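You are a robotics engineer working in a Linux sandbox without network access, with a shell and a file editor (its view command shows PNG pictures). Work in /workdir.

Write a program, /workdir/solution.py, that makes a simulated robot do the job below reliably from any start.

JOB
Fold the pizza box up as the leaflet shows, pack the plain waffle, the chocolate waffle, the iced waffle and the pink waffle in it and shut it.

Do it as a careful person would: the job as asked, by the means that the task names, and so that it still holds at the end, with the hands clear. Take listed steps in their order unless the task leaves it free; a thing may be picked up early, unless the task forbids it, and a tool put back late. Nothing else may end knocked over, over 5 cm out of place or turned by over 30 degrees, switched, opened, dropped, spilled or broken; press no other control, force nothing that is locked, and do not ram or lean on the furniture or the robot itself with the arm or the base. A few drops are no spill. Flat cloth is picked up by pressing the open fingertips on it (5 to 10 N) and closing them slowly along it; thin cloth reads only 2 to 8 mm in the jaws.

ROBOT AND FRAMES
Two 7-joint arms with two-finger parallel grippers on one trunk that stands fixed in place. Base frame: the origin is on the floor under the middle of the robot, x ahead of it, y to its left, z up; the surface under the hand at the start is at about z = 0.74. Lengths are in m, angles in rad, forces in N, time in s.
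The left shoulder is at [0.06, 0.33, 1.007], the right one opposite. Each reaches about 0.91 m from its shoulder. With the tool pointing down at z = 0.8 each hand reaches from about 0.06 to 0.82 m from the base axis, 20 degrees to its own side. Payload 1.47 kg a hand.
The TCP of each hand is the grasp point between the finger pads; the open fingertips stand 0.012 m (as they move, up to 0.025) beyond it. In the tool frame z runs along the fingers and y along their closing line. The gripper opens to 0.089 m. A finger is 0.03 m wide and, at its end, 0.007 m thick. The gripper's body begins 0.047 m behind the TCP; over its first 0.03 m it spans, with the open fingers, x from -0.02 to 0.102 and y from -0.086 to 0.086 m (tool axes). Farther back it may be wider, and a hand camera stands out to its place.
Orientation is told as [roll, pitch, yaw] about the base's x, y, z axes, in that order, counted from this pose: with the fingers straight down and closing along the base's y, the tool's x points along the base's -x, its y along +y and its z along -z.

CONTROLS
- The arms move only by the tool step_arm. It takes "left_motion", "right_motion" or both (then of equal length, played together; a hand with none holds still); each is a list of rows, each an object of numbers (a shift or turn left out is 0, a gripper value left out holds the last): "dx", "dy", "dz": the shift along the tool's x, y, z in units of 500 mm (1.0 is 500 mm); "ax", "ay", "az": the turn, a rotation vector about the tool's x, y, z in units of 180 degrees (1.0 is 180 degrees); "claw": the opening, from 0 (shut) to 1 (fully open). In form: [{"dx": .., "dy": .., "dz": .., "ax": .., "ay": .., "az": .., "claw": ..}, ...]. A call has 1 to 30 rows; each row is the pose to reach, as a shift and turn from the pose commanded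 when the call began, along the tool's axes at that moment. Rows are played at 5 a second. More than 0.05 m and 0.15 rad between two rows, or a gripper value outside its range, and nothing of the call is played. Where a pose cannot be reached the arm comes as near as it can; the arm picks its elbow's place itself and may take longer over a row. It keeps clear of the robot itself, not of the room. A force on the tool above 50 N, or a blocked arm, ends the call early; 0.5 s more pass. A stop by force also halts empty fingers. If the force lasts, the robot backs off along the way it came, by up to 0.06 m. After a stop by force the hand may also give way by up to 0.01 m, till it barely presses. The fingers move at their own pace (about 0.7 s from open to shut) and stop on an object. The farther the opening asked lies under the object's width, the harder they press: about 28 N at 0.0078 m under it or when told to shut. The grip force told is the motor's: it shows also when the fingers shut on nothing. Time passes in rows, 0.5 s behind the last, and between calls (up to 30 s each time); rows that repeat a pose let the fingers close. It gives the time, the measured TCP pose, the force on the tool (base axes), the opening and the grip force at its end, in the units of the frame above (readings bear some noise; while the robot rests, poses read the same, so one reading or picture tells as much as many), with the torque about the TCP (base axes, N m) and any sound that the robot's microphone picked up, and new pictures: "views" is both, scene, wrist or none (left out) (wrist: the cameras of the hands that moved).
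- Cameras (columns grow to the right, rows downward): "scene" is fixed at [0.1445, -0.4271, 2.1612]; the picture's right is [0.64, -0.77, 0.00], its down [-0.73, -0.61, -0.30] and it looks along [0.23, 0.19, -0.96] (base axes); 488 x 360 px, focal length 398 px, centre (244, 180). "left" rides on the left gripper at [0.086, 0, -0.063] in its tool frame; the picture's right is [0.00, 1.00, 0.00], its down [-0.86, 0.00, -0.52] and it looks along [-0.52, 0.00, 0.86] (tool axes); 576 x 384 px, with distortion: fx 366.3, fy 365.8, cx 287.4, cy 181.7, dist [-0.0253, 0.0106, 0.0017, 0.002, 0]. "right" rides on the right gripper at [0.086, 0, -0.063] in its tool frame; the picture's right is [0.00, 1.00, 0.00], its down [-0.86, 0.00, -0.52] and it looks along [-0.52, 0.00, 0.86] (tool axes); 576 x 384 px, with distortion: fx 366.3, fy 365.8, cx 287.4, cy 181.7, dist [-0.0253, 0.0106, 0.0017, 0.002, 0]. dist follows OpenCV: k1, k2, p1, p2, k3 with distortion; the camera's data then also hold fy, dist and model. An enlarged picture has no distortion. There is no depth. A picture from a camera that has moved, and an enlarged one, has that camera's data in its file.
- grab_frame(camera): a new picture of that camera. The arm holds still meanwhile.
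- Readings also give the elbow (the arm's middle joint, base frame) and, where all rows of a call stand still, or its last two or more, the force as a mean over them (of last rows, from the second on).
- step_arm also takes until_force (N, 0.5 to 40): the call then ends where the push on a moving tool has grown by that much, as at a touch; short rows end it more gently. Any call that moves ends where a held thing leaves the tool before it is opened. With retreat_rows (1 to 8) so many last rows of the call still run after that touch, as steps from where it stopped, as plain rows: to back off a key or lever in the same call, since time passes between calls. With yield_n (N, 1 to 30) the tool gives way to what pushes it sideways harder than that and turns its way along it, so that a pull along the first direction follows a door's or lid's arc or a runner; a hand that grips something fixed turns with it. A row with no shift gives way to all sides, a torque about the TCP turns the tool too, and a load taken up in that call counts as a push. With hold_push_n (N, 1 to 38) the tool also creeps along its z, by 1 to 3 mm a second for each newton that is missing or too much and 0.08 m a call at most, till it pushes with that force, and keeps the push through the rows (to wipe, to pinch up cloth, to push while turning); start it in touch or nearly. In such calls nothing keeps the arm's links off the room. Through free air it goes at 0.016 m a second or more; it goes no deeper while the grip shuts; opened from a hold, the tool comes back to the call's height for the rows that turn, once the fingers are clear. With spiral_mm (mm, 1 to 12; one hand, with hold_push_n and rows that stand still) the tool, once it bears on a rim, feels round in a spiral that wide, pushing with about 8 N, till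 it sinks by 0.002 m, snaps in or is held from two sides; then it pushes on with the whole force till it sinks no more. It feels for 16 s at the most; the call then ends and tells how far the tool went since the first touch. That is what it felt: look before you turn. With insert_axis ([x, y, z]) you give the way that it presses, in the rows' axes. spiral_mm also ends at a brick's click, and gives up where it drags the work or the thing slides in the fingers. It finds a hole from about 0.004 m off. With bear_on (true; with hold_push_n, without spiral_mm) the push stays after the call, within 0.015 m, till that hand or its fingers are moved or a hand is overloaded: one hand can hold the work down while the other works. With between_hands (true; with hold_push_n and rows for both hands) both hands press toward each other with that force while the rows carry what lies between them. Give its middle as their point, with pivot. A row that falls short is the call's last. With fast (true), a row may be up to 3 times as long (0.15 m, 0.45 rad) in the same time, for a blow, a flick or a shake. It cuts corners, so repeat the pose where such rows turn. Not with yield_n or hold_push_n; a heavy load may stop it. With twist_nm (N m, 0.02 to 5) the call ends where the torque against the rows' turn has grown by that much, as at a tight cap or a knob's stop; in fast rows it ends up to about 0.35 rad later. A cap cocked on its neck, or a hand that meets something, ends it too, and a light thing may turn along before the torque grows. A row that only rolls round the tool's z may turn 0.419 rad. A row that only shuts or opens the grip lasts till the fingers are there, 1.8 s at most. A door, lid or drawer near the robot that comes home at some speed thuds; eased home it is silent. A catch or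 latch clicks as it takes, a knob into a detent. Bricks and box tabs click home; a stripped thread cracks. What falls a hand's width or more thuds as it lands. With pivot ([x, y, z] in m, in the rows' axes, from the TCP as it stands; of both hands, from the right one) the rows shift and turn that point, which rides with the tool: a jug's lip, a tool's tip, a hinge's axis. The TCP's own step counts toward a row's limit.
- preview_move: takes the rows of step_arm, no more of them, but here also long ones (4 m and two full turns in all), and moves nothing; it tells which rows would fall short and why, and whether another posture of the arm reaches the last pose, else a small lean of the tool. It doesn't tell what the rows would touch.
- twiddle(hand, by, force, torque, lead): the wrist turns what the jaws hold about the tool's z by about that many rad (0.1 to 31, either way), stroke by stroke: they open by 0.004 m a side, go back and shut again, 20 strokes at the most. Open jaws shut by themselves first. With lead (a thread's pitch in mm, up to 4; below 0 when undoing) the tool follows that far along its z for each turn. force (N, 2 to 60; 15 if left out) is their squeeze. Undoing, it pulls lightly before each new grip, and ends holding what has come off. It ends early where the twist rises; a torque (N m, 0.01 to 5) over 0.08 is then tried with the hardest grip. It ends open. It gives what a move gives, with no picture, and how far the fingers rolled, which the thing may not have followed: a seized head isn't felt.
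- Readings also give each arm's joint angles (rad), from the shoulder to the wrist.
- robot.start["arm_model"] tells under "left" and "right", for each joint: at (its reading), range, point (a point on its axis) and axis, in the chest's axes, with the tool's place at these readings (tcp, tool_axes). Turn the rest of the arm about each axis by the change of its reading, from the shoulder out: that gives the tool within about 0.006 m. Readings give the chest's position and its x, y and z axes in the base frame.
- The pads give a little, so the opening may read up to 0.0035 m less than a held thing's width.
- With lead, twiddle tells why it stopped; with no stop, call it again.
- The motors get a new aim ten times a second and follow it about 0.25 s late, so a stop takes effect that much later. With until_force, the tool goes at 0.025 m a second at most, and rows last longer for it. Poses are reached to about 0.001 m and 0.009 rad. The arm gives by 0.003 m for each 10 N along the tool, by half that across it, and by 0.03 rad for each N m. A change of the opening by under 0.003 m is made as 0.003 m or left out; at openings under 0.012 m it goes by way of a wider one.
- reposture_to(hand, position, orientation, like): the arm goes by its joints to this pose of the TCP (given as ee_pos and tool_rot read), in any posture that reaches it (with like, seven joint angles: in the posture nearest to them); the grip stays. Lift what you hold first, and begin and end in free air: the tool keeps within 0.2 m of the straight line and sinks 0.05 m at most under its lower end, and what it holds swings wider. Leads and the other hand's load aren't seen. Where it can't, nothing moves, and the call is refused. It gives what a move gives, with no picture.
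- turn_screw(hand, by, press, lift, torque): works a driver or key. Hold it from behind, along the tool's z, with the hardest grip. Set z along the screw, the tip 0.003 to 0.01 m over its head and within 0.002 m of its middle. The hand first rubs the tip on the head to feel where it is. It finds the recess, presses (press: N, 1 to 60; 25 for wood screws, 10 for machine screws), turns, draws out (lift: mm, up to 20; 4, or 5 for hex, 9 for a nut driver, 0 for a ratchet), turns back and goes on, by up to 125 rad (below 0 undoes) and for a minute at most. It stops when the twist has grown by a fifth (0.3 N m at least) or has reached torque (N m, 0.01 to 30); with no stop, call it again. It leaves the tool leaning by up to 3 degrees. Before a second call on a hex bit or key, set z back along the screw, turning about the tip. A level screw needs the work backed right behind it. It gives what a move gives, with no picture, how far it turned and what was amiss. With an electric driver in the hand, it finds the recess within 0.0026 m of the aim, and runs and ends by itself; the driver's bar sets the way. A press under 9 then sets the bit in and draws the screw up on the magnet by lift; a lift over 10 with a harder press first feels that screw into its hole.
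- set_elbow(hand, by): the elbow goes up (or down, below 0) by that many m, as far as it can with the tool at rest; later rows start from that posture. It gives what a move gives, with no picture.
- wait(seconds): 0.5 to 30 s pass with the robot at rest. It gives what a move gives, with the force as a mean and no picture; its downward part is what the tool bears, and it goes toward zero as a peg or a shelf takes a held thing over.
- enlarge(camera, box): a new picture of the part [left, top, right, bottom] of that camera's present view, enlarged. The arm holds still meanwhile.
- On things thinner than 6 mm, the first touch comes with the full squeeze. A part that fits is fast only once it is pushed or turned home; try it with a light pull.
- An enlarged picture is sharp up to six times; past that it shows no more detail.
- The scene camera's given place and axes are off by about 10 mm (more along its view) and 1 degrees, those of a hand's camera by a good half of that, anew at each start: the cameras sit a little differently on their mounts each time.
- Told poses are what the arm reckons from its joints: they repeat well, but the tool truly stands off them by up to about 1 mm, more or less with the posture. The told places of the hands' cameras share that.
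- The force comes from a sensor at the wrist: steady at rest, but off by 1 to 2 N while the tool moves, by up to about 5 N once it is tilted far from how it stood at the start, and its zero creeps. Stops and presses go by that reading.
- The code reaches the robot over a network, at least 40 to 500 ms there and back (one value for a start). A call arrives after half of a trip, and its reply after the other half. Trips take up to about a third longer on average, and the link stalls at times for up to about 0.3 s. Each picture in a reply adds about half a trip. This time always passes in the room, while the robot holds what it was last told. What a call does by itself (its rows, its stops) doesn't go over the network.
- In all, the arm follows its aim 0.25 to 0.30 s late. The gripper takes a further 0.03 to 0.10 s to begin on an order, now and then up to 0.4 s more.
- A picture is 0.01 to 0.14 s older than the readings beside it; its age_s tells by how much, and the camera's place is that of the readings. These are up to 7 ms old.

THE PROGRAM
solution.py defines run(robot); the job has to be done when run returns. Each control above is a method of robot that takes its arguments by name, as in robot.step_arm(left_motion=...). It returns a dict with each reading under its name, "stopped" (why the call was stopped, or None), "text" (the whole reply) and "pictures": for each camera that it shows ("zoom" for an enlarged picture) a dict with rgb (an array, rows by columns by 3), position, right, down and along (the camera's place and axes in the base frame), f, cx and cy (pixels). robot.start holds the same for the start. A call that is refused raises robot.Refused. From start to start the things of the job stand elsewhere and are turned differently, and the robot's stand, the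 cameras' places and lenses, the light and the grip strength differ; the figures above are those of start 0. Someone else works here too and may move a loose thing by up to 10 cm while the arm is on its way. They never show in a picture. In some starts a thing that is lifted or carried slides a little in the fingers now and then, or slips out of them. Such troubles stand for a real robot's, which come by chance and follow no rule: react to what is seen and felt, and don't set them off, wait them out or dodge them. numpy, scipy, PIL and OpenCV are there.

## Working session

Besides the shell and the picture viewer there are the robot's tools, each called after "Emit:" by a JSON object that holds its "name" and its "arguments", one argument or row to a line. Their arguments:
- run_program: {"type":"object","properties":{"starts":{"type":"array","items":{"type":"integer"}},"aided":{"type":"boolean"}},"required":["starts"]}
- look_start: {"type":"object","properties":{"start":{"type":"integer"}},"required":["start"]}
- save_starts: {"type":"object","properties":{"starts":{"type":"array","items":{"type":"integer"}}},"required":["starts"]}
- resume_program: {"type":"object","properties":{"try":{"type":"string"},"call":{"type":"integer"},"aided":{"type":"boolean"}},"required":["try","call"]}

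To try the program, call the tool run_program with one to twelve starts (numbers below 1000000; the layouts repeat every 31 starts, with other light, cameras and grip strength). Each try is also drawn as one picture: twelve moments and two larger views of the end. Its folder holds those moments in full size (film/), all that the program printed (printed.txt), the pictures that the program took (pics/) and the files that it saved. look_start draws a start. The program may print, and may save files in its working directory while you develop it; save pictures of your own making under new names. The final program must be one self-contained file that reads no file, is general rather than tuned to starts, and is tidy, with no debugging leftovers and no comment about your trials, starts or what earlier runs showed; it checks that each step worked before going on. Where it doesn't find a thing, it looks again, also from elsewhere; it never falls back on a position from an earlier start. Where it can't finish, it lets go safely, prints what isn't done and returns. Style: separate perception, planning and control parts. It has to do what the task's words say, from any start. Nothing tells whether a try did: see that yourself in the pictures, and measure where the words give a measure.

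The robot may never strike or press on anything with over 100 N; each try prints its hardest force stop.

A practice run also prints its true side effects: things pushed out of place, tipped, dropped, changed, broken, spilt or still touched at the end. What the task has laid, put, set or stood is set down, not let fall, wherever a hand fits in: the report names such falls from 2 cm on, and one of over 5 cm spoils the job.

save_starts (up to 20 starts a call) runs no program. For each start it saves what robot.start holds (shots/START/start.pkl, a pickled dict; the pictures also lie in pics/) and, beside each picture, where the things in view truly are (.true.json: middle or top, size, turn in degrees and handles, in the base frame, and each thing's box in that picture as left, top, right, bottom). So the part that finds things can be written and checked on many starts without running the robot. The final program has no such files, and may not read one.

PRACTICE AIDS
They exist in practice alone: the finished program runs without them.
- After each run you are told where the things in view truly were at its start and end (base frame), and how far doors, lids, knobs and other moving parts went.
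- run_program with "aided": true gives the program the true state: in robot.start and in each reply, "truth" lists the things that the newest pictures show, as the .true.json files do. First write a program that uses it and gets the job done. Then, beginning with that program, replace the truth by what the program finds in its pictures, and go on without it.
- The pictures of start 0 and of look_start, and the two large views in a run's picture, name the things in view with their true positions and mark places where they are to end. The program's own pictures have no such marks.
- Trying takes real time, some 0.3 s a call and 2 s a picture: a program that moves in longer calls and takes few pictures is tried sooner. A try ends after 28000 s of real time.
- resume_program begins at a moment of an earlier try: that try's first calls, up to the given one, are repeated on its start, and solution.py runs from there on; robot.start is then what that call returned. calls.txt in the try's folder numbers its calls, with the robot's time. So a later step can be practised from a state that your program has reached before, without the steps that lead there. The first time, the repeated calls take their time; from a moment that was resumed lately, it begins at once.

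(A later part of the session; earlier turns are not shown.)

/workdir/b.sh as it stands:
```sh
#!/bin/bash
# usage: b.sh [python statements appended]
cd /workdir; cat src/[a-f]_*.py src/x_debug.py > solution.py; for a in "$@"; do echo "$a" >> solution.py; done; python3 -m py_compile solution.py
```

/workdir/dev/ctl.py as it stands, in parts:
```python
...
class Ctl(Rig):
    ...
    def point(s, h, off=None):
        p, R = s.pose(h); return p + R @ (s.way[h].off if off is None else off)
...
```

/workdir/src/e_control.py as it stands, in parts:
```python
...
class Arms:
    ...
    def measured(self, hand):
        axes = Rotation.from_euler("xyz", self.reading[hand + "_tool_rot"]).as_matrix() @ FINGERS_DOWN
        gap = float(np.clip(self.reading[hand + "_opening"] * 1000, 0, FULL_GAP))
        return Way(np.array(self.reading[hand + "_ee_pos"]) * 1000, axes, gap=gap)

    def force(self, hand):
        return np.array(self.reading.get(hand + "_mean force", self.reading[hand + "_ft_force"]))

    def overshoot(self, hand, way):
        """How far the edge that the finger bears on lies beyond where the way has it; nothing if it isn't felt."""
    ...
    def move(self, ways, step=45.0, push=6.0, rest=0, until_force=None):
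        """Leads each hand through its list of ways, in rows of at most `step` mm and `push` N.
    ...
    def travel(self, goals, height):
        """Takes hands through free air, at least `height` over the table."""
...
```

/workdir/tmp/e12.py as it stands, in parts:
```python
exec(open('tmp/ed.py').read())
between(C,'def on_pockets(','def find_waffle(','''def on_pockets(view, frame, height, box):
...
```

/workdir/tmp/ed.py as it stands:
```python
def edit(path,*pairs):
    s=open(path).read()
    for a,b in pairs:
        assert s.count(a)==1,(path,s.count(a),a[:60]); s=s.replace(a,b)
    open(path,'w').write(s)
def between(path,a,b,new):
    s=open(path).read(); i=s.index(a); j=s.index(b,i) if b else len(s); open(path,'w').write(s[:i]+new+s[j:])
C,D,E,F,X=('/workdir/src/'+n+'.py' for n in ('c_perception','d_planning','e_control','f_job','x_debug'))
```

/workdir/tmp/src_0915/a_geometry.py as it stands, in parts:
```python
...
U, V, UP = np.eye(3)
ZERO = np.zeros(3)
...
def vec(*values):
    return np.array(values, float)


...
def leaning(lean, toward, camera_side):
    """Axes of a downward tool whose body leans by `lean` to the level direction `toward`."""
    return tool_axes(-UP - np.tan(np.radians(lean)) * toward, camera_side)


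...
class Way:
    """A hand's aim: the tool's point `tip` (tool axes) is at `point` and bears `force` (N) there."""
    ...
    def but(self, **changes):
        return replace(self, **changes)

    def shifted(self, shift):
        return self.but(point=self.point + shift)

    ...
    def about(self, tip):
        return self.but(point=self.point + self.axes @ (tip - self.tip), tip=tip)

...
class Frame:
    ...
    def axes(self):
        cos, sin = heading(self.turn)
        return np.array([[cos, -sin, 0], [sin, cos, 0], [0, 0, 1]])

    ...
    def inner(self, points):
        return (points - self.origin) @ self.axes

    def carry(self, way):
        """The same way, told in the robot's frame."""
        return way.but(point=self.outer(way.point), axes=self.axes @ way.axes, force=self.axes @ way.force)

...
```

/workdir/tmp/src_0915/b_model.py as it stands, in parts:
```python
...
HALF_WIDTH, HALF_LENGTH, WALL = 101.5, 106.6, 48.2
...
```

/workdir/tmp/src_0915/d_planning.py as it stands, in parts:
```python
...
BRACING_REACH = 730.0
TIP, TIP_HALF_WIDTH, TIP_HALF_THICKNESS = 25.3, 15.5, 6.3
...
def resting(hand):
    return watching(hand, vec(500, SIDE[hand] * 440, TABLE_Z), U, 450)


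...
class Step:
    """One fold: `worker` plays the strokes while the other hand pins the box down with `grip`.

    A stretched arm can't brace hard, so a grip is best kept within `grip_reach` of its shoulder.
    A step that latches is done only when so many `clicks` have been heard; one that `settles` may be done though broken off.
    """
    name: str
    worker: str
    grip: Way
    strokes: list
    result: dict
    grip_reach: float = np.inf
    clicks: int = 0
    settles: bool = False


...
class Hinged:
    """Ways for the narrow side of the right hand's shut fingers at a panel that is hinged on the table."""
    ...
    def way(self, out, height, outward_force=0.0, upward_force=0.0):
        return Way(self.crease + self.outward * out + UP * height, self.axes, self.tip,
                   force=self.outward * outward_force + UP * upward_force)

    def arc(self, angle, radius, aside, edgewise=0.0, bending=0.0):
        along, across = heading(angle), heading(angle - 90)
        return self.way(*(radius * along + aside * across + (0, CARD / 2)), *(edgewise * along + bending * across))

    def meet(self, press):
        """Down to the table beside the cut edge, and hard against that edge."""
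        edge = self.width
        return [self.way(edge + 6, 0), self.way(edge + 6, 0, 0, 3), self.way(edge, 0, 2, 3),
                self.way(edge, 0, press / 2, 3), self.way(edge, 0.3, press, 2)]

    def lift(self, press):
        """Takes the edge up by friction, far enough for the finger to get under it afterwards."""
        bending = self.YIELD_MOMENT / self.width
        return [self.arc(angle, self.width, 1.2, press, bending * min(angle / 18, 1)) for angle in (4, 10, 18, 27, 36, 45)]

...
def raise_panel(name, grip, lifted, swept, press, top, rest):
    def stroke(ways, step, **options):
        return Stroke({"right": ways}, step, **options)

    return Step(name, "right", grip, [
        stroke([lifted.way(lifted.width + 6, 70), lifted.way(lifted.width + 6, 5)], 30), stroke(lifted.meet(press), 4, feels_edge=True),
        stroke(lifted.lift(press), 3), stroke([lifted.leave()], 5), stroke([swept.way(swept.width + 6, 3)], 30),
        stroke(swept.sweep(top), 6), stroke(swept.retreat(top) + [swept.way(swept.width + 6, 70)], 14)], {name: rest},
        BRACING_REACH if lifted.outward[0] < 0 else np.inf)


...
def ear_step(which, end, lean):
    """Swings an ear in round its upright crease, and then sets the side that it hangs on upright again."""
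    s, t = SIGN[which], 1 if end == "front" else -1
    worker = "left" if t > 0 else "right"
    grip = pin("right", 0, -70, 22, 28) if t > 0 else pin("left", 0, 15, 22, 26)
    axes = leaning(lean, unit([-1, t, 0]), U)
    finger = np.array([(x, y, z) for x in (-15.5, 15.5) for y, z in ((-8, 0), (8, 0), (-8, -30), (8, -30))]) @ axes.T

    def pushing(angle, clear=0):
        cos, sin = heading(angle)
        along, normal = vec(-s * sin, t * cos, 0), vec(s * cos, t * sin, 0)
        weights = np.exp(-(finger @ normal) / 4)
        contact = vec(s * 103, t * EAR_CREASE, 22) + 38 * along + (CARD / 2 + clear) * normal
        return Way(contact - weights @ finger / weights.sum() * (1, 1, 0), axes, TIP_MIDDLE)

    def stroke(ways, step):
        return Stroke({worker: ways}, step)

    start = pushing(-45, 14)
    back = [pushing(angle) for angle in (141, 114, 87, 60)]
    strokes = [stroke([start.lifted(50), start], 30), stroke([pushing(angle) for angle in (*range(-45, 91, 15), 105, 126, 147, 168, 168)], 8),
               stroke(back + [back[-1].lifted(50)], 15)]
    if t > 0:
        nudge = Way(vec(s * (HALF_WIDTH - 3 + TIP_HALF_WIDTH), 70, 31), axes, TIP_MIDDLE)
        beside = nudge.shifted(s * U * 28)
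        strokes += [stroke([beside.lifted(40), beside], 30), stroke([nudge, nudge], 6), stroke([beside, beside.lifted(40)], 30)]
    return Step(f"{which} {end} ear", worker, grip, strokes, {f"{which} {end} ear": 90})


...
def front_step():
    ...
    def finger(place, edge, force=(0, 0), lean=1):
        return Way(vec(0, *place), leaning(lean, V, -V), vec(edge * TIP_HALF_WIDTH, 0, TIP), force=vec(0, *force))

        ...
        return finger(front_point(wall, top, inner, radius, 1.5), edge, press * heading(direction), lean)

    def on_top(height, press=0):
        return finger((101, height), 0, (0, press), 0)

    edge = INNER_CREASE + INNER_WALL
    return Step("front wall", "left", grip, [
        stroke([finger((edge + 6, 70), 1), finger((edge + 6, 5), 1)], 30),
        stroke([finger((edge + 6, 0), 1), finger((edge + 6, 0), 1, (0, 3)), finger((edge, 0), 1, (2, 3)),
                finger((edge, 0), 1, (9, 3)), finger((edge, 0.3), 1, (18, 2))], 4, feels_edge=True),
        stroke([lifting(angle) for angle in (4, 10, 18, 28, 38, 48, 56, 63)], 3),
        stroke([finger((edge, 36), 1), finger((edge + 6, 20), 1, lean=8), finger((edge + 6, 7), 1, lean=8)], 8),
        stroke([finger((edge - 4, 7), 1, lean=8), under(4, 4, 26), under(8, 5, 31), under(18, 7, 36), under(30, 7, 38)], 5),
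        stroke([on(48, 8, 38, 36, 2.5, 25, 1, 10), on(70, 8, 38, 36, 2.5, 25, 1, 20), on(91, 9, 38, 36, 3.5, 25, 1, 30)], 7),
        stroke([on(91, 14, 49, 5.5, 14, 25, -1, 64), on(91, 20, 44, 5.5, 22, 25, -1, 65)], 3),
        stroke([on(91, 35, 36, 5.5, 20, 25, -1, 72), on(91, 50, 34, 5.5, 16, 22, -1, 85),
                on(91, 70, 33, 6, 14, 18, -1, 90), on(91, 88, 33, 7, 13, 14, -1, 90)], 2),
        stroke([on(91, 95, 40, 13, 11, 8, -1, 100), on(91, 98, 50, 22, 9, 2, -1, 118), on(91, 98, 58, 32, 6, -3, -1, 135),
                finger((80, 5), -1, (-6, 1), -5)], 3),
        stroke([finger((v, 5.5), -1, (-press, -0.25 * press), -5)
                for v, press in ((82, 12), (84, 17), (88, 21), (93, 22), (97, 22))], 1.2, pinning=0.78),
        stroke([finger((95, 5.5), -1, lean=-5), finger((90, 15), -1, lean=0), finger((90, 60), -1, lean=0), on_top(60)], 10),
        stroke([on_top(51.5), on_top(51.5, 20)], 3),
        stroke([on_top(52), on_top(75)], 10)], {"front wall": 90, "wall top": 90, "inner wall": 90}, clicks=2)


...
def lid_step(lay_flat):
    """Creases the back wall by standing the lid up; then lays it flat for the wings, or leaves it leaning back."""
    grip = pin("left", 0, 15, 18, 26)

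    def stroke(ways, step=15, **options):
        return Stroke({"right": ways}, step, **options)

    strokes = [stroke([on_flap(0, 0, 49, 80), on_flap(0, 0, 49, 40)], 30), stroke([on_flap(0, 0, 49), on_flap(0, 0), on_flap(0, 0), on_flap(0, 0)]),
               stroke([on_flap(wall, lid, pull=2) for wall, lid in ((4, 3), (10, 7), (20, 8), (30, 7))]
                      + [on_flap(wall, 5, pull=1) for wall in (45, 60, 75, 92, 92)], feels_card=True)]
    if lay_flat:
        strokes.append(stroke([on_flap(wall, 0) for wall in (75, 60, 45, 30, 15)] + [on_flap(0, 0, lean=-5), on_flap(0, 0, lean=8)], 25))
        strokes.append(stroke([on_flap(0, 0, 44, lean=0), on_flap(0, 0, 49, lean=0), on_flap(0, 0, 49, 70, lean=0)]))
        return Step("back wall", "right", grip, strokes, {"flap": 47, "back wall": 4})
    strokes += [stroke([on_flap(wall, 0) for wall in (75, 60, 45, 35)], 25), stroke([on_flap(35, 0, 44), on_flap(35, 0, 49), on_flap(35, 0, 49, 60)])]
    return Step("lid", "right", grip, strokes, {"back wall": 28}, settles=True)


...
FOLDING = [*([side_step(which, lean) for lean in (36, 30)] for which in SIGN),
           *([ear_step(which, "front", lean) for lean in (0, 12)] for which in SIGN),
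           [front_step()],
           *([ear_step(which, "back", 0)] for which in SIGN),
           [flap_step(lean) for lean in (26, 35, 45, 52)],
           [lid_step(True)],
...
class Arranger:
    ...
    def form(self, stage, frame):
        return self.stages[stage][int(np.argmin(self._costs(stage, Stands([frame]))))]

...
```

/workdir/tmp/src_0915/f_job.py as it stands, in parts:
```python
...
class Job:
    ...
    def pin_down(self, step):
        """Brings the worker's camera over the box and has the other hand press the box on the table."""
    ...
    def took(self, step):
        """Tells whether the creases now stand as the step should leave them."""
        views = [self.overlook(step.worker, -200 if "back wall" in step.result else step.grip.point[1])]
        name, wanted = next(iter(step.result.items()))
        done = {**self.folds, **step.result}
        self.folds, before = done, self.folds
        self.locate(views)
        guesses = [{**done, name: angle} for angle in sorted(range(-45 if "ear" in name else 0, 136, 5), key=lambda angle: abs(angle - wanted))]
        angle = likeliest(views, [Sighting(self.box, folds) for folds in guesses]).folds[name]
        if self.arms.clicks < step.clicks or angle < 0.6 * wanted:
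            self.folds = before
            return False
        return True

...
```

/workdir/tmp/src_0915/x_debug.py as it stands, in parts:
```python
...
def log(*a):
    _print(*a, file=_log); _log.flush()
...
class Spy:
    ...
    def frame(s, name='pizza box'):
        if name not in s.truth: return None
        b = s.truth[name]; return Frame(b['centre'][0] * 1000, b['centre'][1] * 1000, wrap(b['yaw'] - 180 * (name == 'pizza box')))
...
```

Emit:
{"name": "resume_program", "arguments": {
  "try": "086_start1145",
  "call": 38,
  "aided": true
}}

```text
start 1145: the program ran to its end; ended at 111 s after 32 calls; force stops 0; side effects: picnic is still touched; picture: runs/087_start1145/film.png
truly, at the start (base frame, m): pizza box middle [0.593, -0.23, 0.741], turned 168.0 degrees; plain waffle middle [0.807, 0.191, 0.757], turned 92.0 degrees; pizza box inside top [0.593, -0.231, 0.743], turned 168.0 degrees; chocolate waffle middle [0.805, 0.103, 0.757], turned 87.0 degrees; iced waffle middle [0.682, 0.194, 0.757], turned 85.0 degrees; pink waffle middle [0.68, 0.106, 0.757], turned 91.0 degrees; pizza box right front ear middle [0.499, -0.074, 0.741], turned to -0.0 degrees (shut 90.0, open 0.0); pizza box right side middle [0.47, -0.203, 0.741], turned to 0.0 degrees (shut 90.0, open 0.0); pizza box front wall middle [0.621, -0.102, 0.741], turned to -0.0 degrees (shut 90.0, open 0.0); pizza box wall top middle [0.627, -0.075, 0.741], turned to 0.0 degrees (shut 90.0, open 0.0); pizza box inner wall middle [0.632, -0.049, 0.741], turned to 0.0 degrees (shut 90.0, open 0.0); pizza box right back ear middle [0.443, -0.33, 0.741], turned to 0.0 degrees (shut 90.0, open 0.0); pizza box back wall middle [0.565, -0.358, 0.741], turned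 to -0.0 degrees (shut 90.0, open 0.0); waffle board middle [0.744, 0.149, 0.744], turned 89.0 degrees; pizza box left front ear middle [0.744, -0.127, 0.741], turned to -0.0 degrees (shut 90.0, open 0.0); pizza box left side middle [0.716, -0.256, 0.741], turned to 0.0 degrees (shut 90.0, open 0.0)
truly, at the end (base frame, m): pizza box middle [0.594, -0.23, 0.741], turned 168.0 degrees; plain waffle middle [0.807, 0.191, 0.757], turned 92.0 degrees; pizza box inside top [0.593, -0.232, 0.743], turned 168.0 degrees; chocolate waffle middle [0.805, 0.103, 0.757], turned 87.0 degrees; iced waffle middle [0.682, 0.194, 0.757], turned 85.0 degrees; pink waffle middle [0.68, 0.106, 0.757], turned 91.0 degrees; pizza box right side middle [0.471, -0.204, 0.742], turned to 0.2 degrees (shut 90.0, open 0.0); pizza box front wall middle [0.621, -0.102, 0.742], turned to 0.1 degrees (shut 90.0, open 0.0); pizza box wall top middle [0.627, -0.075, 0.742], turned to -0.0 degrees (shut 90.0, open 0.0); pizza box right front ear middle [0.499, -0.074, 0.742], turned to 0.0 degrees (shut 90.0, open 0.0); pizza box inner wall middle [0.632, -0.049, 0.742], turned to -0.0 degrees (shut 90.0, open 0.0); pizza box left side middle [0.717, -0.256, 0.742], turned to 0.0 degrees (shut 90.0, open 0.0); pizza box left front ear middle [0.744, -0.126, 0.742], turned to 0.0 degrees (shut 90.0, open 0.0); pizza box right back ear middle [0.444, -0.331, 0.742], turned to 0.0 degrees (shut 90.0, open 0.0); pizza box back wall middle [0.567, -0.358, 0.741], turned to 0.0 degrees (shut 90.0, open 0.0); pizza box left back ear middle [0.69, -0.383, 0.742], turned to 0.0 degrees (shut 90.0, open 0.0)
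truly, parts that move: pizza box right front ear turns from 90 (shut) to 0 (open) degrees: -0 at the start, -0 to -0 on the way, 0 at the end; pizza box right side turns from 90 (shut) to 0 (open) degrees: 0 at the start, 0 to 4.6 on the way, 0.2 at the end; pizza box front wall turns from 90 (shut) to 0 (open) degrees: -0 at the start, -0 to 0.1 on the way, 0.1 at the end; pizza box wall top turns from 90 (shut) to 0 (open) degrees: 0 at the start, 0 to 0 on the way, -0 at the end; pizza box inner wall turns from 90 (shut) to 0 (open) degrees: 0 at the start, 0 to 0 on the way, -0 at the end; pizza box right back ear turns from 90 (shut) to 0 (open) degrees: 0 at the start, 0 to 0 on the way, 0 at the end; pizza box back wall turns from 90 (shut) to 0 (open) degrees: -0 at the start, -0 to -0 on the way, 0 at the end; pizza box left front ear turns from 90 (shut) to 0 (open) degrees: -0 at the start, -0 to -0 on the way, 0 at the end
```

```bash
cd /workdir; cat $(ls -d runs/* | tail -1)/log.txt | cut -c1-200 | head -40
```

```text
  #40 fit right [ 592.3 -229.6  -12.2] agr 0.83 err [-0.8  0.2 -0.2]
  #44 press left 28 -> 28.4 dz -0.3 [ 0.2  1.  29.2]
  #45 fit right [ 592.4 -229.5  -12.2] agr 0.72 err [-0.7  0.3 -0.2]
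 want [-155.7   24.     5. ] [0. 0. 0.] is [-156.1   24.     5.3] [ 0.2  0.3 -0.6] lean [ 0. -0. -0.]  [ 0.7 -0.3  0.2]
 want [-155.7   24.     0. ] [0. 0. 0.] is [-155.8   24.6    0.4] [-0.   0.2 -0.1] lean [ 0. -0. -0.]  [ 0.7 -0.3  0.2]
 want [-155.7   24.     0. ] [0. 0. 3.] is [-156.6   23.6   -0.5] [-0.7  0.2  2.2] lean [ 0.1 -0.  -0. ]  [ 0.7 -0.3  0.2]
 want [-149.7   24.     0. ] [-2. -0.  3.] is [-149.7   23.7   -0.3] [ 0.1  0.1 -0.3] lean [ 0. -0. -0.]  [ 0.7 -0.3  0.2]
 want [-149.7   24.     0. ] [-10.  -0.   3.] is [-148.2   23.4   -0.4] [-7.   0.2  0.4] lean [0.1 0.3 0.3]  [ 0.7 -0.3  0.2]
 want [-149.7   24.     0.3] [-20.  -0.   2.] is [-148.    23.4   -0.5] [-17.6  -0.7   1.2] lean [-0.2  0.2  0.1]  [ 0.7 -0.3  0.2]
    edge -1.4
 want [-148.3   24.     3.7] [-20.1   0.   -0.1] is [-147.9   23.3    3.6] [-19.1  -0.   -0.9] lean [-0.3 -0.   0.1] nS=5 [ 0.7 -0.3  0.2]
 want [-147.8   24.     8.7] [-20.4  -0.   -0.3] is [-135.    24.9   13.4] [-1.4  0.2 -0.2] lean [0.2 1.8 0.5]  [ 1.7 -0.1  0.2]
 want [-146.4   24.    15.3] [-21.1  -0.   -0.3] is [-133.8   24.2   20.2] [ 0.   0.2 -0.2] lean [0.2 1.8 0.5]  [ 1.7 -0.1  0.2]
 want [-143.6   24.    22.3] [-20.9   0.    3. ] is [-131.5   23.3   25.5] [ 0.1  0.2 -0.2] lean [0.2 1.8 0.5]  [ 1.7 -0.1  0.2]
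 want [-139.8   24.    28.9] [-20.2   0.    6.2] is [-129.1   22.9   30.4] [-0.   0.1 -0.1] lean [0.3 1.3 0.4]  [ 1.7 -0.1  0.2]
 want [-135.1   24.    34.7] [-19.    0.    9.3] is [-125.4   22.5   34.7] [ 0.1  0.2 -0.1] lean [0.3 1.3 0.4]  [ 1.7 -0.1  0.2]
end 110.7 
```

```bash
cd /workdir; cat > tmp/t1.py <<'E'
RESUME='/workdir/runs/086_start1145/state_0.pkl'
def TEST(job):
    step=job.arranger.form(0,job.box); grip=job.pin_down(step); a=job.arms; B=job.box.axes.T
    def show(tag,way):
        m=a.measured('right').about(way.tip)
        log(tag,'want',job.box.inner(way.point),B@way.force,'is',job.box.inner(m.point),B@a.force('right'))
    def go(ways,st,corr=ZERO):
        ways=[job.box.carry(w).shifted(corr) for w in ways]
        a.move({'right':ways,'left':[grip.but(force=grip.force-0.65*w.force*(1,1,0)) for w in ways]},st,push=3,rest=1); return ways[-1]
    first=True
    for lean,press,down,v in VARS:
        h=Hinged((-HALF_WIDTH,v),-U,WALL,U); h.axes=leaning(lean,-U,U)
        if first: job.travel(right=job.box.carry(h.way(WALL+6,70))); first=False
        go([h.way(WALL+6,12),h.way(WALL+6,5)],30); e=WALL
        last=go([h.way(e+6,0),h.way(e+6,0,0,down),h.way(e,0,2,down),h.way(e,0,press/2,down),h.way(e,0.3,press,down-1)],4); show(f'{lean} {press} {down} {v}',last)
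        c=a.overshoot('right',last)
        w=go(h.lift(press)[:2],3,c); show('      ',w)
        go([h.arc(6,WALL,1.2,press/2,1) if a.force('right')@(job.box.axes@U)<-5 else h.way(WALL,12)],3,c); go([h.way(WALL+6,8)],3)
VARS=[(1,20,3,24),(1,20,7,24),(-1,20,3,24),(0,20,3,24),(3,20,3,24),(1,14,3,24),(1,20,3,0),(1,25,3,24),(1,20,3,24)]
E
./b.sh "$(cat tmp/t1.py)"
```

```text
(no output)
```

Emit:
{"name": "resume_program", "arguments": {
  "try": "086_start1145",
  "call": 38
}}

```text
start 1145: the program ran to its end; ended at 182 s after 53 calls; force stops 0; side effects: picnic is still touched; picture: runs/088_start1145/film.png
truly, at the start (base frame, m): pizza box middle [0.593, -0.23, 0.741], turned 168.0 degrees; plain waffle middle [0.807, 0.191, 0.757], turned 92.0 degrees; pizza box inside top [0.593, -0.231, 0.743], turned 168.0 degrees; chocolate waffle middle [0.805, 0.103, 0.757], turned 87.0 degrees; iced waffle middle [0.682, 0.194, 0.757], turned 85.0 degrees; pink waffle middle [0.68, 0.106, 0.757], turned 91.0 degrees; pizza box right front ear middle [0.499, -0.074, 0.741], turned to -0.0 degrees (shut 90.0, open 0.0); pizza box right side middle [0.47, -0.203, 0.741], turned to 0.0 degrees (shut 90.0, open 0.0); pizza box front wall middle [0.621, -0.102, 0.741], turned to -0.0 degrees (shut 90.0, open 0.0); pizza box wall top middle [0.627, -0.075, 0.741], turned to 0.0 degrees (shut 90.0, open 0.0); pizza box inner wall middle [0.632, -0.049, 0.741], turned to 0.0 degrees (shut 90.0, open 0.0); pizza box right back ear middle [0.443, -0.33, 0.741], turned to 0.0 degrees (shut 90.0, open 0.0); pizza box back wall middle [0.565, -0.358, 0.741], turned to -0.0 degrees (shut 90.0, open 0.0); waffle board middle [0.744, 0.149, 0.744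], turned 89.0 degrees; pizza box left front ear middle [0.744, -0.127, 0.741], turned to -0.0 degrees (shut 90.0, open 0.0); pizza box left side middle [0.716, -0.256, 0.741], turned to 0.0 degrees (shut 90.0, open 0.0)
truly, at the end (base frame, m): pizza box middle [0.599, -0.231, 0.741], turned 169.0 degrees; plain waffle middle [0.807, 0.191, 0.757], turned 92.0 degrees; pizza box inside top [0.599, -0.233, 0.743], turned 169.0 degrees; chocolate waffle middle [0.805, 0.103, 0.757], turned 87.0 degrees; iced waffle middle [0.682, 0.194, 0.757], turned 85.0 degrees; pink waffle middle [0.68, 0.106, 0.757], turned 91.0 degrees; pizza box right side middle [0.476, -0.208, 0.742], turned to 0.3 degrees (shut 90.0, open 0.0); pizza box front wall middle [0.623, -0.103, 0.742], turned to 0.1 degrees (shut 90.0, open 0.0); pizza box wall top middle [0.628, -0.076, 0.742], turned to -0.0 degrees (shut 90.0, open 0.0); pizza box right front ear middle [0.5, -0.078, 0.742], turned to 0.0 degrees (shut 90.0, open 0.0); pizza box inner wall middle [0.633, -0.049, 0.742], turned to -0.0 degrees (shut 90.0, open 0.0); pizza box left side middle [0.723, -0.254, 0.742], turned to 0.0 degrees (shut 90.0, open 0.0); pizza box left front ear middle [0.747, -0.124, 0.742], turned to 0.0 degrees (shut 90.0, open 0.0); pizza box right back ear middle [0.452, -0.336, 0.742], turned to 0.0 degrees (shut 90.0, open 0.0); pizza box back wall middle [0.575, -0.36, 0.741], turned to 0.0 degrees (shut 90.0, open 0.0); pizza box left back ear middle [0.698, -0.382, 0.742], turned to 0.0 degrees (shut 90.0, open 0.0)
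truly, parts that move: pizza box right front ear turns from 90 (shut) to 0 (open) degrees: -0 at the start, -0 to -0 on the way, 0 at the end; pizza box right side turns from 90 (shut) to 0 (open) degrees: 0 at the start, 0 to 11.1 on the way, 0.3 at the end; pizza box front wall turns from 90 (shut) to 0 (open) degrees: -0 at the start, -0 to 0.1 on the way, 0.1 at the end; pizza box wall top turns from 90 (shut) to 0 (open) degrees: 0 at the start, 0 to 0 on the way, -0 at the end; pizza box inner wall turns from 90 (shut) to 0 (open) degrees: 0 at the start, 0 to 0 on the way, -0 at the end; pizza box right back ear turns from 90 (shut) to 0 (open) degrees: 0 at the start, 0 to 0 on the way, 0 at the end; pizza box back wall turns from 90 (shut) to 0 (open) degrees: -0 at the start, -0 to -0 on the way, 0 at the end; pizza box left front ear turns from 90 (shut) to 0 (open) degrees: -0 at the start, -0 to -0 on the way, 0 at the end
```

```bash
cd /workdir; cat $(ls -d runs/* | tail -1)/log.txt | cut -c1-200 | head -50
```

```text
  #40 fit right [ 592.4 -229.5  -12.2] agr 0.83 err 
  #44 press left 28 -> 27.1 dz -0.3 [-1.9  2.2 28.9]
  #45 fit right [ 592.4 -229.5  -12.2] agr 0.74 err 
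1 20 3 24 want [-149.7   24.     0.3] [-20.  -0.   2.] is [-148.1   23.1   -0.1] [-17.   -1.   -0.5]
    edge -1.4
       want [-147.8   24.     8.7] [-20.4  -0.   -0.3] is [-147.1   23.     7.7] [-19.3  -1.8  -1.5]
1 20 7 24 want [-149.7   24.     0.3] [-20.  -0.   6.] is [-148.1   23.    -0.6] [-15.7  -0.1   3.6]
    edge -1.6
       want [-147.5   24.     8.7] [-20.4  -0.   -0.3] is [-146.1   22.6    7.5] [-17.4  -1.1  -1.8]
-1 20 3 24 want [-149.7   24.     0.3] [-20.  -0.   2.] is [-147.1   23.8   -0.2] [-14.9   0.3  -0.2]
    edge -2.8
       want [-146.4   24.     8.7] [-20.4  -0.   -0.3] is [-145.7   23.5    8. ] [-18.7   0.   -1.7]
0 20 3 24 want [-149.7   24.     0.3] [-20.  -0.   2.] is [-146.8   23.4   -0.1] [-15.    0.3  -0.1]
    edge -3.1
       want [-146.1   24.     8.7] [-20.4  -0.   -0.3] is [-144.7   23.     7.8] [-17.9  -0.2  -1.4]
3 20 3 24 want [-149.7   24.     0.3] [-20.  -0.   2.] is [-145.5   23.3    0.8] [-12.8  -0.8   1.9]
    edge -4.9
       want [-144.3   24.     8.7] [-20.4  -0.   -0.3] is [-144.4   23.4    8. ] [-19.5  -0.1  -1.3]
1 14 3 24 want [-149.7   24.     0.3] [-14.   0.   2.] is [-145.8   23.1    0.9] [-6.5 -0.1 -0.4]
    edge -5.0
       want [-144.2   24.     8.7] [-14.4   0.   -1.3] is [-135.3   24.2   12.4] [ 0.2  0.4 -0.2]
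1 20 3 0 want [-149.7   -0.     0.3] [-20.  -0.   2.] is [-145.3   -0.3    1. ] [-11.7   0.1  -0.3]
    edge -5.0
       want [-144.2   -0.     8.7] [-20.4  -0.   -0.3] is [-131.4    0.5   13.7] [ 0.1  0.2 -0.1]
1 25 3 24 want [-149.7   24.     0.3] [-25.  -0.   2.] is [-145.5   23.3    0.5] [-16.9  -0.8  -0.3]
    edge -4.0
       want [-145.2   24.     8.7] [-25.3  -0.    0.6] is [-141.7   22.1    8.6] [-18.2  -2.1  -1.9]
1 20 3 24 want [-149.7   24.     0.3] [-20.  -0.   2.] is [-143.    23.7    1.7] [-8.  0.  0.]
    edge 0.0
       want [-149.2   24.     8.7] [-20.4  -0.   -0.3] is [-136.8   24.    13.6] [ 0.2  0.1 -0.2]
end 182.1 
```

```bash
cd /workdir; cat > tmp/t1.py <<'E'
RESUME='/workdir/runs/086_start1145/state_0.pkl'
def TEST(job):
    step=job.arranger.form(0,job.box); grip=job.pin_down(step); a=job.arms; B=job.box.axes.T
    def state(way):
        m=a.measured('right').about(way.tip); return f"{job.box.inner(m.point)[[0,2]]} {(B@a.force('right'))[[0,2]]}"
    def go(ways,st,corr=ZERO):
        ways=[job.box.carry(w).shifted(corr) for w in ways]
        a.move({'right':ways,'left':[grip.but(force=grip.force-0.8*w.force*(1,1,0)) for w in ways]},st,push=3,rest=1); return ways[-1]
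    first=True
    for lean,z,down in VARS:
        press=20; h=Hinged((-HALF_WIDTH,24),-U,WALL,U); h.axes=leaning(lean,-U,U)
        if first: job.travel(right=job.box.carry(h.way(WALL+6,70))); first=False
        SPY.grab_frame(camera='scene'); job.box=SPY.frame()
        go([h.way(WALL+6,12),h.way(WALL+6,5)],30); e=WALL
        last=go([h.way(e+6,z),h.way(e+6,z,0,down),h.way(e,z,2,down),h.way(e,z,press/2,down),h.way(e,z,press,down*0.7)],4); s1=state(last)
        c=a.overshoot('right',last)
        w=go(h.lift(press)[:2],3,c); log(lean,z,down,s1,'->',state(w),'HELD' if a.force('right')@(job.box.axes@U)<-8 else 'slipped')
        go([h.arc(6,WALL,1.2,press/2,1) if a.force('right')@(job.box.axes@U)<-5 else h.way(WALL,12)],3,c); go([h.way(WALL+6,8)],3)
VARS=[(l,z,d) for l in (1,-1,4) for z,d in ((0,6),(0,0),(0.5,0),(1.0,0),(1.5,0))]
E
./b.sh "$(cat tmp/t1.py)"
```

```text
(no output)
```

Emit:
{"name": "resume_program", "arguments": {
  "try": "086_start1145",
  "call": 38,
  "aided": true
}}

```text
start 1145: the program ran to its end; ended at 249 s after 98 calls; force stops 0; side effects: picnic is still touched; picture: runs/089_start1145/film.png
truly, at the start (base frame, m): pizza box middle [0.593, -0.23, 0.741], turned 168.0 degrees; plain waffle middle [0.807, 0.191, 0.757], turned 92.0 degrees; pizza box inside top [0.593, -0.231, 0.743], turned 168.0 degrees; chocolate waffle middle [0.805, 0.103, 0.757], turned 87.0 degrees; iced waffle middle [0.682, 0.194, 0.757], turned 85.0 degrees; pink waffle middle [0.68, 0.106, 0.757], turned 91.0 degrees; pizza box right front ear middle [0.499, -0.074, 0.741], turned to -0.0 degrees (shut 90.0, open 0.0); pizza box right side middle [0.47, -0.203, 0.741], turned to 0.0 degrees (shut 90.0, open 0.0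); pizza box front wall middle [0.621, -0.102, 0.741], turned to -0.0 degrees (shut 90.0, open 0.0); pizza box wall top middle [0.627, -0.075, 0.741], turned to 0.0 degrees (shut 90.0, open 0.0); pizza box inner wall middle [0.632, -0.049, 0.741], turned to 0.0 degrees (shut 90.0, open 0.0); pizza box right back ear middle [0.443, -0.33, 0.741], turned to 0.0 degrees (shut 90.0, open 0.0); pizza box back wall middle [0.565, -0.358, 0.741], turned to -0.0 degrees (shut 90.0, open 0.0); waffle board middle [0.744, 0.149, 0.744], turned 89.0 degrees; pizza box left front ear middle [0.744, -0.127, 0.741], turned to -0.0 degrees (shut 90.0, open 0.0); pizza box left side middle [0.716, -0.256, 0.741], turned to 0.0 degrees (shut 90.0, open 0.0)
truly, at the end (base frame, m): pizza box middle [0.598, -0.233, 0.741], turned 170.0 degrees; plain waffle middle [0.807, 0.191, 0.757], turned 92.0 degrees; pizza box inside top [0.597, -0.234, 0.743], turned 170.0 degrees; chocolate waffle middle [0.805, 0.103, 0.757], turned 87.0 degrees; iced waffle middle [0.682, 0.194, 0.757], turned 85.0 degrees; pink waffle middle [0.68, 0.106, 0.757], turned 91.0 degrees; pizza box right side middle [0.474, -0.21, 0.742], turned to 0.3 degrees (shut 90.0, open 0.0); pizza box front wall middle [0.621, -0.104, 0.742], turned to 0.1 degrees (shut 90.0, open 0.0); pizza box wall top middle [0.626, -0.077, 0.742], turned to -0.0 degrees (shut 90.0, open 0.0); pizza box right front ear middle [0.498, -0.08, 0.742], turned to 0.0 degrees (shut 90.0, open 0.0); pizza box inner wall middle [0.631, -0.05, 0.742], turned to -0.0 degrees (shut 90.0, open 0.0); pizza box left side middle [0.721, -0.255, 0.742], turned to 0.0 degrees (shut 90.0, open 0.0); pizza box left front ear middle [0.745, -0.124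, 0.742], turned to 0.0 degrees (shut 90.0, open 0.0); pizza box right back ear middle [0.451, -0.338, 0.742], turned to 0.0 degrees (shut 90.0, open 0.0); pizza box back wall middle [0.575, -0.361, 0.741], turned to 0.0 degrees (shut 90.0, open 0.0); pizza box left back ear middle [0.698, -0.383, 0.742], turned to 0.0 degrees (shut 90.0, open 0.0)
truly, parts that move: pizza box right front ear turns from 90 (shut) to 0 (open) degrees: -0 at the start, -0 to -0 on the way, 0 at the end; pizza box right side turns from 90 (shut) to 0 (open) degrees: 0 at the start, 0 to 11.5 on the way, 0.3 at the end; pizza box front wall turns from 90 (shut) to 0 (open) degrees: -0 at the start, -0 to 0.1 on the way, 0.1 at the end; pizza box wall top turns from 90 (shut) to 0 (open) degrees: 0 at the start, 0 to 0 on the way, -0 at the end; pizza box inner wall turns from 90 (shut) to 0 (open) degrees: 0 at the start, 0 to 0 on the way, -0 at the end; pizza box right back ear turns from 90 (shut) to 0 (open) degrees: 0 at the start, 0 to 0 on the way, 0 at the end; pizza box back wall turns from 90 (shut) to 0 (open) degrees: -0 at the start, -0 to -0 on the way, 0 at the end; pizza box left front ear turns from 90 (shut) to 0 (open) degrees: -0 at the start, -0 to -0 on the way, 0 at the end
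```

```bash
cd /workdir; grep -v edge $(ls -d runs/* | tail -1)/log.txt | cut -c1-200 | head -50
```

```text
  #40 fit right [ 592.3 -229.6  -12.2] agr 0.82 err [-0.7  0.2 -0.2]
  #44 press left 28 -> 27.3 dz -0.3 [-1.9  2.4 28.9]
  #45 fit right [ 592.3 -229.5  -12.2] agr 0.73 err [-0.8  0.3 -0.2]
1 0 6 [-148.8   -0.6] [-18.7   5.5] -> [-147.8    7.6] [-18.1  -1.8] HELD
1 0 0 [-148.5    0.6] [-18.7  -0.6] -> [-147.6    8.3] [-18.4  -1.6] HELD
1 0.5 0 [-148.2    0.6] [-17.6   0.8] -> [-147.4    8.2] [-19.   -0.9] HELD
1 1.0 0 [-149.2    1.3] [-18.9   0.4] -> [-136.5   13.2] [ 0.3 -0.1] slipped
1 1.5 0 [-147.1    2.3] [-15.4  -0.1] -> [-133.9   13.5] [-0.  -0.3] slipped
-1 0 6 [-149.1   -1.1] [-17.5   2.5] -> [-146.6    8. ] [-15.9  -2.6] HELD
-1 0 0 [-147.8    1. ] [-15.1  -0.4] -> [-134.3   13.6] [-0.  -0.3] slipped
-1 0.5 0 [-148.5    0.8] [-18.3   0.4] -> [-135.7   13.6] [ 0.1 -0.5] slipped
-1 1.0 0 [-148.5    1.8] [-17.    0.2] -> [-135.8   14. ] [-0.  -0.5] slipped
-1 1.5 0 [-137.2    6.3] [-0.  -0.3] -> [-136.7   13.9] [ 0.1 -0.5] slipped
4 0 6 [-148.2    1.2] [-17.4   6.9] -> [-146.     8.5] [-16.7  -1.8] HELD
4 0 0 [-148.7    0.9] [-20.    2.7] -> [-146.9    9.2] [-16.1  -1.8] HELD
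4 0.5 0 [-148.7    1.3] [-19.2   1.2] -> [-146.7    9.4] [-16.4  -1.7] HELD
4 1.0 0 [-136.9    6.4] [-0.2 -0.6] -> [-136.5   13.9] [-0.1 -0.6] slipped
4 1.5 0 [-137.2    6.4] [-0.  -0.3] -> [-137.2   13.8] [-0.2 -0.6] slipped
end 249.2 
```

```bash
cd /workdir; cat > tmp/e13.py <<'E'
exec(open('tmp/ed.py').read())
edit(D,('''        """Down to the table beside the cut edge, and hard against that edge."""
        edge = self.width
        return [self.way(edge + 6, 0), self.way(edge + 6, 0, 0, 3), self.way(edge, 0, 2, 3),
                self.way(edge, 0, press / 2, 3), self.way(edge, 0.3, press, 2)]''','''        """Firmly down on the table beside the cut edge, so as not to ride up over it, and hard against that edge."""
        edge = self.width
        return [self.way(edge + 6, 0), self.way(edge + 6, 0, 0, 6), self.way(edge, 0, 3, 6),
                self.way(edge, 0, press / 2, 6), self.way(edge, 0, press, 4)]'''),
('''finger((edge + 6, 0), 1, (0, 3)), finger((edge, 0), 1, (2, 3)),
                finger((edge, 0), 1, (9, 3)), finger((edge, 0.3), 1, (18, 2))]''','''finger((edge + 6, 0), 1, (0, 6)), finger((edge, 0), 1, (3, 6)),
                finger((edge, 0), 1, (9, 6)), finger((edge, 0), 1, (18, 4))]'''),
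('on_top(51.5, 20)','on_top(51.5, 32)'),
('''    A step that latches is''','''    The result is checked from over the box at `seen_from` along v.
    A step that latches is'''),
('''    result: dict
''','''    result: dict
    seen_from: float = 0.0
'''),
('''14)], {name: rest},
        BRACING_REACH''','''14)], {name: rest},
        grip.point[1], BRACING_REACH'''),
('{f"{which} {end} ear": 90})','{f"{which} {end} ear": 90}, 30 if t > 0 else 15)'),
('"inner wall": 90}, clicks=2)','"inner wall": 90}, -70, clicks=2)'),
('{"flap": 47, "back wall": 4})','{"flap": 47, "back wall": 4}, -200)'),
('{"back wall": 28}, settles=True)','{"back wall": 28}, -200, settles=True)'))
edit(F,('-200 if "back wall" in step.result else step.grip.point[1])','step.seen_from)'))
E
python3 tmp/e13.py; ./b.sh "RESUME='/workdir/runs/086_start1125/state_4.pkl'; UNTIL=4"
```

```text
(no output)
```

Emit:
{"name": "resume_program", "arguments": {
  "try": "086_start1125",
  "call": 133,
  "aided": true
}}

```text
start 1125: the program ran to its end; ended at 346 s after 25 calls; force stops 0; side effects: none; picture: runs/090_start1125/film.png
truly, at the start (base frame, m): pizza box middle [0.61, -0.249, 0.741], turned -175.0 degrees; plain waffle middle [0.855, 0.036, 0.757], turned -14.0 degrees; pizza box inside top [0.61, -0.251, 0.743], turned -175.0 degrees; chocolate waffle middle [0.771, 0.062, 0.757], turned -19.0 degrees; iced waffle middle [0.892, 0.156, 0.757], turned -21.0 degrees; pink waffle middle [0.808, 0.182, 0.757], turned -15.0 degrees; pizza box right side middle [0.484, -0.26, 0.741], turned to 0.0 degrees (shut 90.0, open 0.0); pizza box right front ear middle [0.473, -0.128, 0.741], turned to -0.0 degrees (shut 90.0, open 0.0); pizza box front wall middle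 [0.598, -0.119, 0.741], turned to -0.0 degrees (shut 90.0, open 0.0); pizza box right back ear middle [0.496, -0.39, 0.741], turned to 0.0 degrees (shut 90.0, open 0.0); pizza box wall top middle [0.596, -0.092, 0.741], turned to 0.0 degrees (shut 90.0, open 0.0); pizza box inner wall middle [0.594, -0.065, 0.741], turned to 0.0 degrees (shut 90.0, open 0.0); pizza box back wall middle [0.621, -0.38, 0.741], turned to -0.0 degrees (shut 90.0, open 0.0); pizza box left side middle [0.735, -0.239, 0.741], turned to 0.0 degrees (shut 90.0, open 0.0); pizza box left front ear middle [0.723, -0.107, 0.741], turned to -0.0 degrees (shut 90.0, open 0.0); pizza box right lid wing middle [0.516, -0.518, 0.741], turned to 0.0 degrees (shut 90.0, open 0.0)
truly, at the end (base frame, m): pizza box middle [0.535, -0.02, 0.741], turned -180.0 degrees; plain waffle middle [0.855, 0.036, 0.757], turned -14.0 degrees; pizza box inside top [0.535, -0.022, 0.743], turned -180.0 degrees; chocolate waffle middle [0.771, 0.062, 0.757], turned -19.0 degrees; iced waffle middle [0.892, 0.156, 0.757], turned -21.0 degrees; pink waffle middle [0.808, 0.182, 0.757], turned -15.0 degrees; pizza box back wall middle [0.536, -0.151, 0.742], turned to 0.0 degrees (shut 90.0, open 0.0); pizza box right back ear middle [0.418, -0.145, 0.765], turned to -38.8 degrees (shut 90.0, open 0.0); pizza box left back ear middle [0.655, -0.143, 0.765], turned to -39.5 degrees (shut 90.0, open 0.0); pizza box right side middle [0.434, -0.021, 0.766], turned to 89.8 degrees (shut 90.0, open 0.0); pizza box left side middle [0.637, -0.019, 0.766], turned to 89.9 degrees (shut 90.0, open 0.0); pizza box wall top middle [0.535, 0.084, 0.79], turned to 90.2 degrees (shut 90.0, open 0.0); pizza box inner wall middle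 [0.535, 0.08, 0.766], turned to 88.9 degrees (shut 90.0, open 0.0); pizza box front wall middle [0.535, 0.087, 0.766], turned to 89.4 degrees (shut 90.0, open 0.0); pizza box lid middle [0.537, -0.276, 0.742], turned to -0.0 degrees (shut 90.0, open 0.0); pizza box right lid wing middle [0.421, -0.28, 0.742], turned to 0.0 degrees (shut 90.0, open 0.0)
truly, parts that move: pizza box right side turns from 90 (shut) to 0 (open) degrees: 0 at the start, 0 to 161.5 on the way, 89.8 at the end; pizza box right front ear turns from 90 (shut) to 0 (open) degrees: -0 at the start, -78.9 to 166.6 on the way, 89.6 at the end; pizza box front wall turns from 90 (shut) to 0 (open) degrees: -0 at the start, -0 to 90.7 on the way, 89.4 at the end; pizza box right back ear turns from 90 (shut) to 0 (open) degrees: 0 at the start, -78.9 to 0 on the way, -38.8 at the end; pizza box wall top turns from 90 (shut) to 0 (open) degrees: 0 at the start, 0 to 96.3 on the way, 90.2 at the end; pizza box inner wall turns from 90 (shut) to 0 (open) degrees: 0 at the start, 0 to 108.2 on the way, 88.9 at the end; pizza box back wall turns from 90 (shut) to 0 (open) degrees: -0 at the start, -0 to 0.4 on the way, 0 at the end; pizza box left side turns from 90 (shut) to 0 (open) degrees: 0 at the start, 0 to 161.5 on the way, 89.9 at the end
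```

```bash
cd /workdir; cat $(ls -d runs/* | tail -1)/log.txt | cut -c1-200 | head -50
```

```text
== 4 call 133 t=0 
  #135 fit left [534.2 -19.5   0.4] agr 0.72 err [-0.8  1.5  0.4]
  #139 press right 31 -> 29.3 dz -1.0 [-1.  -0.2 31.3]
  #140 fit left [533.9 -19.5   0.4] agr 0.74 err [-1.1  1.5  0.4]
  play front wall form 0 margin [41.]
    #143 [-0. 18.  4.] [ 1. 16.  2.] [  0. -11.  31.] [ 1.1 -1.5 -0.4] fF=84 fB=-40 nB=-39
    edge -2.2
    #144 [ 0. 14. 13.] [-1. 10. 13.] [-1. -9. 31.] [ 1.1 -1.5 -0.4] fF=84 fB=-40 nB=-39 WT=11 IW=57
    #146 [-0.  2. -2.] [ 0.  2. -0.] [-1. -2. 31.] [ 1.1 -1.5 -0.4] fF=84 fB=-40 nB=-39 FW=27 WT=10 IW=45
    #147 [0. 3. 2.] [1. 0. 3.] [-1. -2. 31.] [ 1.1 -1.5 -0.4] fB=-40 nB=-39 WT=11 IW=46
    #148 [ 0.  9. 20.] [ 2.  3. 13.] [-1. -6. 31.] [ 1.1 -1.5 -0.4] fB=-40 nB=-39 WT=36 IW=52
    #149 [-0.  0. 13.] [-2. -1. 13.] [-0.  0. 31.] [ 1.1 -1.5 -0.4] fF=94 nF=94 fB=-40 nB=-39 WT=69 IW=51
    #150 [ 0. -6.  1.] [-1. -3.  2.] [ 1.  4. 30.] [ 1.1 -1.5 -0.4] fB=-40 nB=-39 WT=96 IW=61
    #151 [  0. -22.  -6.] [  0. -17.  -3.] [-0. 14. 24.] [ 1.1 -0.5 -0.4] fB=-40 nB=-39 WT=72 IW=108
   #153 note: heard: click, click
    #153 [ 0.  0. 32.] [ 1. -2. 29.] [ 0.  0. 30.] [ 1.1 -0.5 -0.4] fB=-40 nB=-39
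  #158 fit left [534.5 -18.5   0.5] agr 0.75 err [-0.5  1.5  0.5]
  took front wall True | fB=-40 nB=-39
end 346.4 fB=-40 nB=-39
```

```bash
cd /workdir; grep -n "seen_from\|on_top(51.5" src/*.py | cut -c1-160; cat > tmp/t1.py <<'E'
RESUME='/workdir/runs/086_start1125/state_5.pkl'
def TEST(job):
    step=FOLDING[4][0]; a=job.arms
    top=lambda h,p=0: job.box.carry(Way(vec(0,101,h),leaning(0,V,-V),vec(0,0,TIP),force=UP*p))
    job.travel(left=top(90),right=resting('right'))
    for p in (20,26,32):
        a.move({'left':[top(60),top(51.5),top(51.5,p)]},3,push=3,rest=1); f=a.force('left')
        a.move({'left':[top(52),top(75)]},10); SPY.grab_frame(camera='left')
        log(p,f,[SPY.truth['pizza box '+k]['now'] for k in ('front wall','wall top','inner wall')],'pizza box wall top' in SPY.fresh)
E
./b.sh "$(cat tmp/t1.py)"
```

```text
src/d_planning.py:114:    The result is checked from over the box at `seen_from` along v.
src/d_planning.py:122:    seen_from: float = 0.0
src/d_planning.py:291:        stroke([on_top(51.5), on_top(51.5, 32)], 3),
src/f_job.py:159:        views = [self.overlook(step.worker, step.seen_from)]
```

Emit:
{"name": "resume_program", "arguments": {
  "try": "086_start1125",
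  "call": 158,
  "aided": true
}}

```text
start 1125: the program ran to its end; ended at 369 s after 10 calls; force stops 0; side effects: none; picture: runs/091_start1125/film.png
truly, at the start (base frame, m): pizza box middle [0.61, -0.249, 0.741], turned -175.0 degrees; plain waffle middle [0.855, 0.036, 0.757], turned -14.0 degrees; pizza box inside top [0.61, -0.251, 0.743], turned -175.0 degrees; chocolate waffle middle [0.771, 0.062, 0.757], turned -19.0 degrees; iced waffle middle [0.892, 0.156, 0.757], turned -21.0 degrees; pink waffle middle [0.808, 0.182, 0.757], turned -15.0 degrees; pizza box right side middle [0.484, -0.26, 0.741], turned to 0.0 degrees (shut 90.0, open 0.0); pizza box right front ear middle [0.473, -0.128, 0.741], turned to -0.0 degrees (shut 90.0, open 0.0); pizza box front wall middle [0.598, -0.119, 0.741], turned to -0.0 degrees (shut 90.0, open 0.0); pizza box right back ear middle [0.496, -0.39, 0.741], turned to 0.0 degrees (shut 90.0, open 0.0); pizza box wall top middle [0.596, -0.092, 0.741], turned to 0.0 degrees (shut 90.0, open 0.0); pizza box inner wall middle [0.594, -0.065, 0.741], turned to 0.0 degrees (shut 90.0, open 0.0); pizza box back wall middle [0.621, -0.38, 0.741], turned to -0.0 degrees (shut 90.0, open 0.0); pizza box left side middle [0.735, -0.239, 0.741], turned to 0.0 degrees (shut 90.0, open 0.0); pizza box left front ear middle [0.723, -0.107, 0.741], turned to -0.0 degrees (shut 90.0, open 0.0); pizza box right lid wing middle [0.516, -0.518, 0.741], turned to 0.0 degrees (shut 90.0, open 0.0)
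truly, at the end (base frame, m): pizza box middle [0.535, -0.02, 0.742], turned -180.0 degrees; plain waffle middle [0.855, 0.036, 0.757], turned -14.0 degrees; pizza box inside top [0.535, -0.022, 0.743], turned -180.0 degrees; chocolate waffle middle [0.771, 0.062, 0.757], turned -19.0 degrees; iced waffle middle [0.892, 0.156, 0.757], turned -21.0 degrees; pink waffle middle [0.808, 0.182, 0.757], turned -15.0 degrees; pizza box wall top middle [0.534, 0.083, 0.79], turned to 87.9 degrees (shut 90.0, open 0.0); pizza box inner wall middle [0.534, 0.08, 0.766], turned to 91.2 degrees (shut 90.0, open 0.0); pizza box front wall middle [0.534, 0.087, 0.766], turned to 89.4 degrees (shut 90.0, open 0.0); pizza box right side middle [0.433, -0.021, 0.766], turned to 89.1 degrees (shut 90.0, open 0.0); pizza box left side middle [0.637, -0.019, 0.766], turned to 89.1 degrees (shut 90.0, open 0.0); pizza box back wall middle [0.536, -0.151, 0.742], turned to -0.0 degrees (shut 90.0, open 0.0); pizza box right back ear middle [0.417, -0.145, 0.765], turned to -38.8 degrees (shut 90.0, open 0.0); pizza box left back ear middle [0.655, -0.143, 0.765], turned to -39.5 degrees (shut 90.0, open 0.0); waffle board middle [0.831, 0.109, 0.744], turned -17.0 degrees; pizza box lid flap middle [0.538, -0.397, 0.742], turned to 0.0 degrees (shut 90.0, open 0.0)
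truly, parts that move: pizza box right side turns from 90 (shut) to 0 (open) degrees: 0 at the start, 0 to 89.1 on the way, 89.1 at the end; pizza box right front ear turns from 90 (shut) to 0 (open) degrees: -0 at the start, -0 to 93.6 on the way, 89.6 at the end; pizza box front wall turns from 90 (shut) to 0 (open) degrees: -0 at the start, -0.1 to 90.6 on the way, 89.4 at the end; pizza box right back ear turns from 90 (shut) to 0 (open) degrees: 0 at the start, -38.8 to 0 on the way, -38.8 at the end; pizza box wall top turns from 90 (shut) to 0 (open) degrees: 0 at the start, 0 to 87.9 on the way, 87.9 at the end; pizza box inner wall turns from 90 (shut) to 0 (open) degrees: 0 at the start, 0 to 109.6 on the way, 91.2 at the end; pizza box back wall turns from 90 (shut) to 0 (open) degrees: -0 at the start, -0 to -0 on the way, -0 at the end; pizza box left side turns from 90 (shut) to 0 (open) degrees: 0 at the start, 0 to 89.1 on the way, 89.1 at the end
```

```bash
cd /workdir; cat $(ls -d runs/* | tail -1)/log.txt | cut -c1-200 | head -20
```

```text
20 [ 0.3 -0.1 19.1] [89.5, 80.9, 98.2] True
26 [ 0.2 -0.3 23.9] [89.4, 84.6, 94.5] True
32 [ 0.1  0.1 29.7] [89.4, 87.9, 91.2] True
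end 368.8 nB=-39
```

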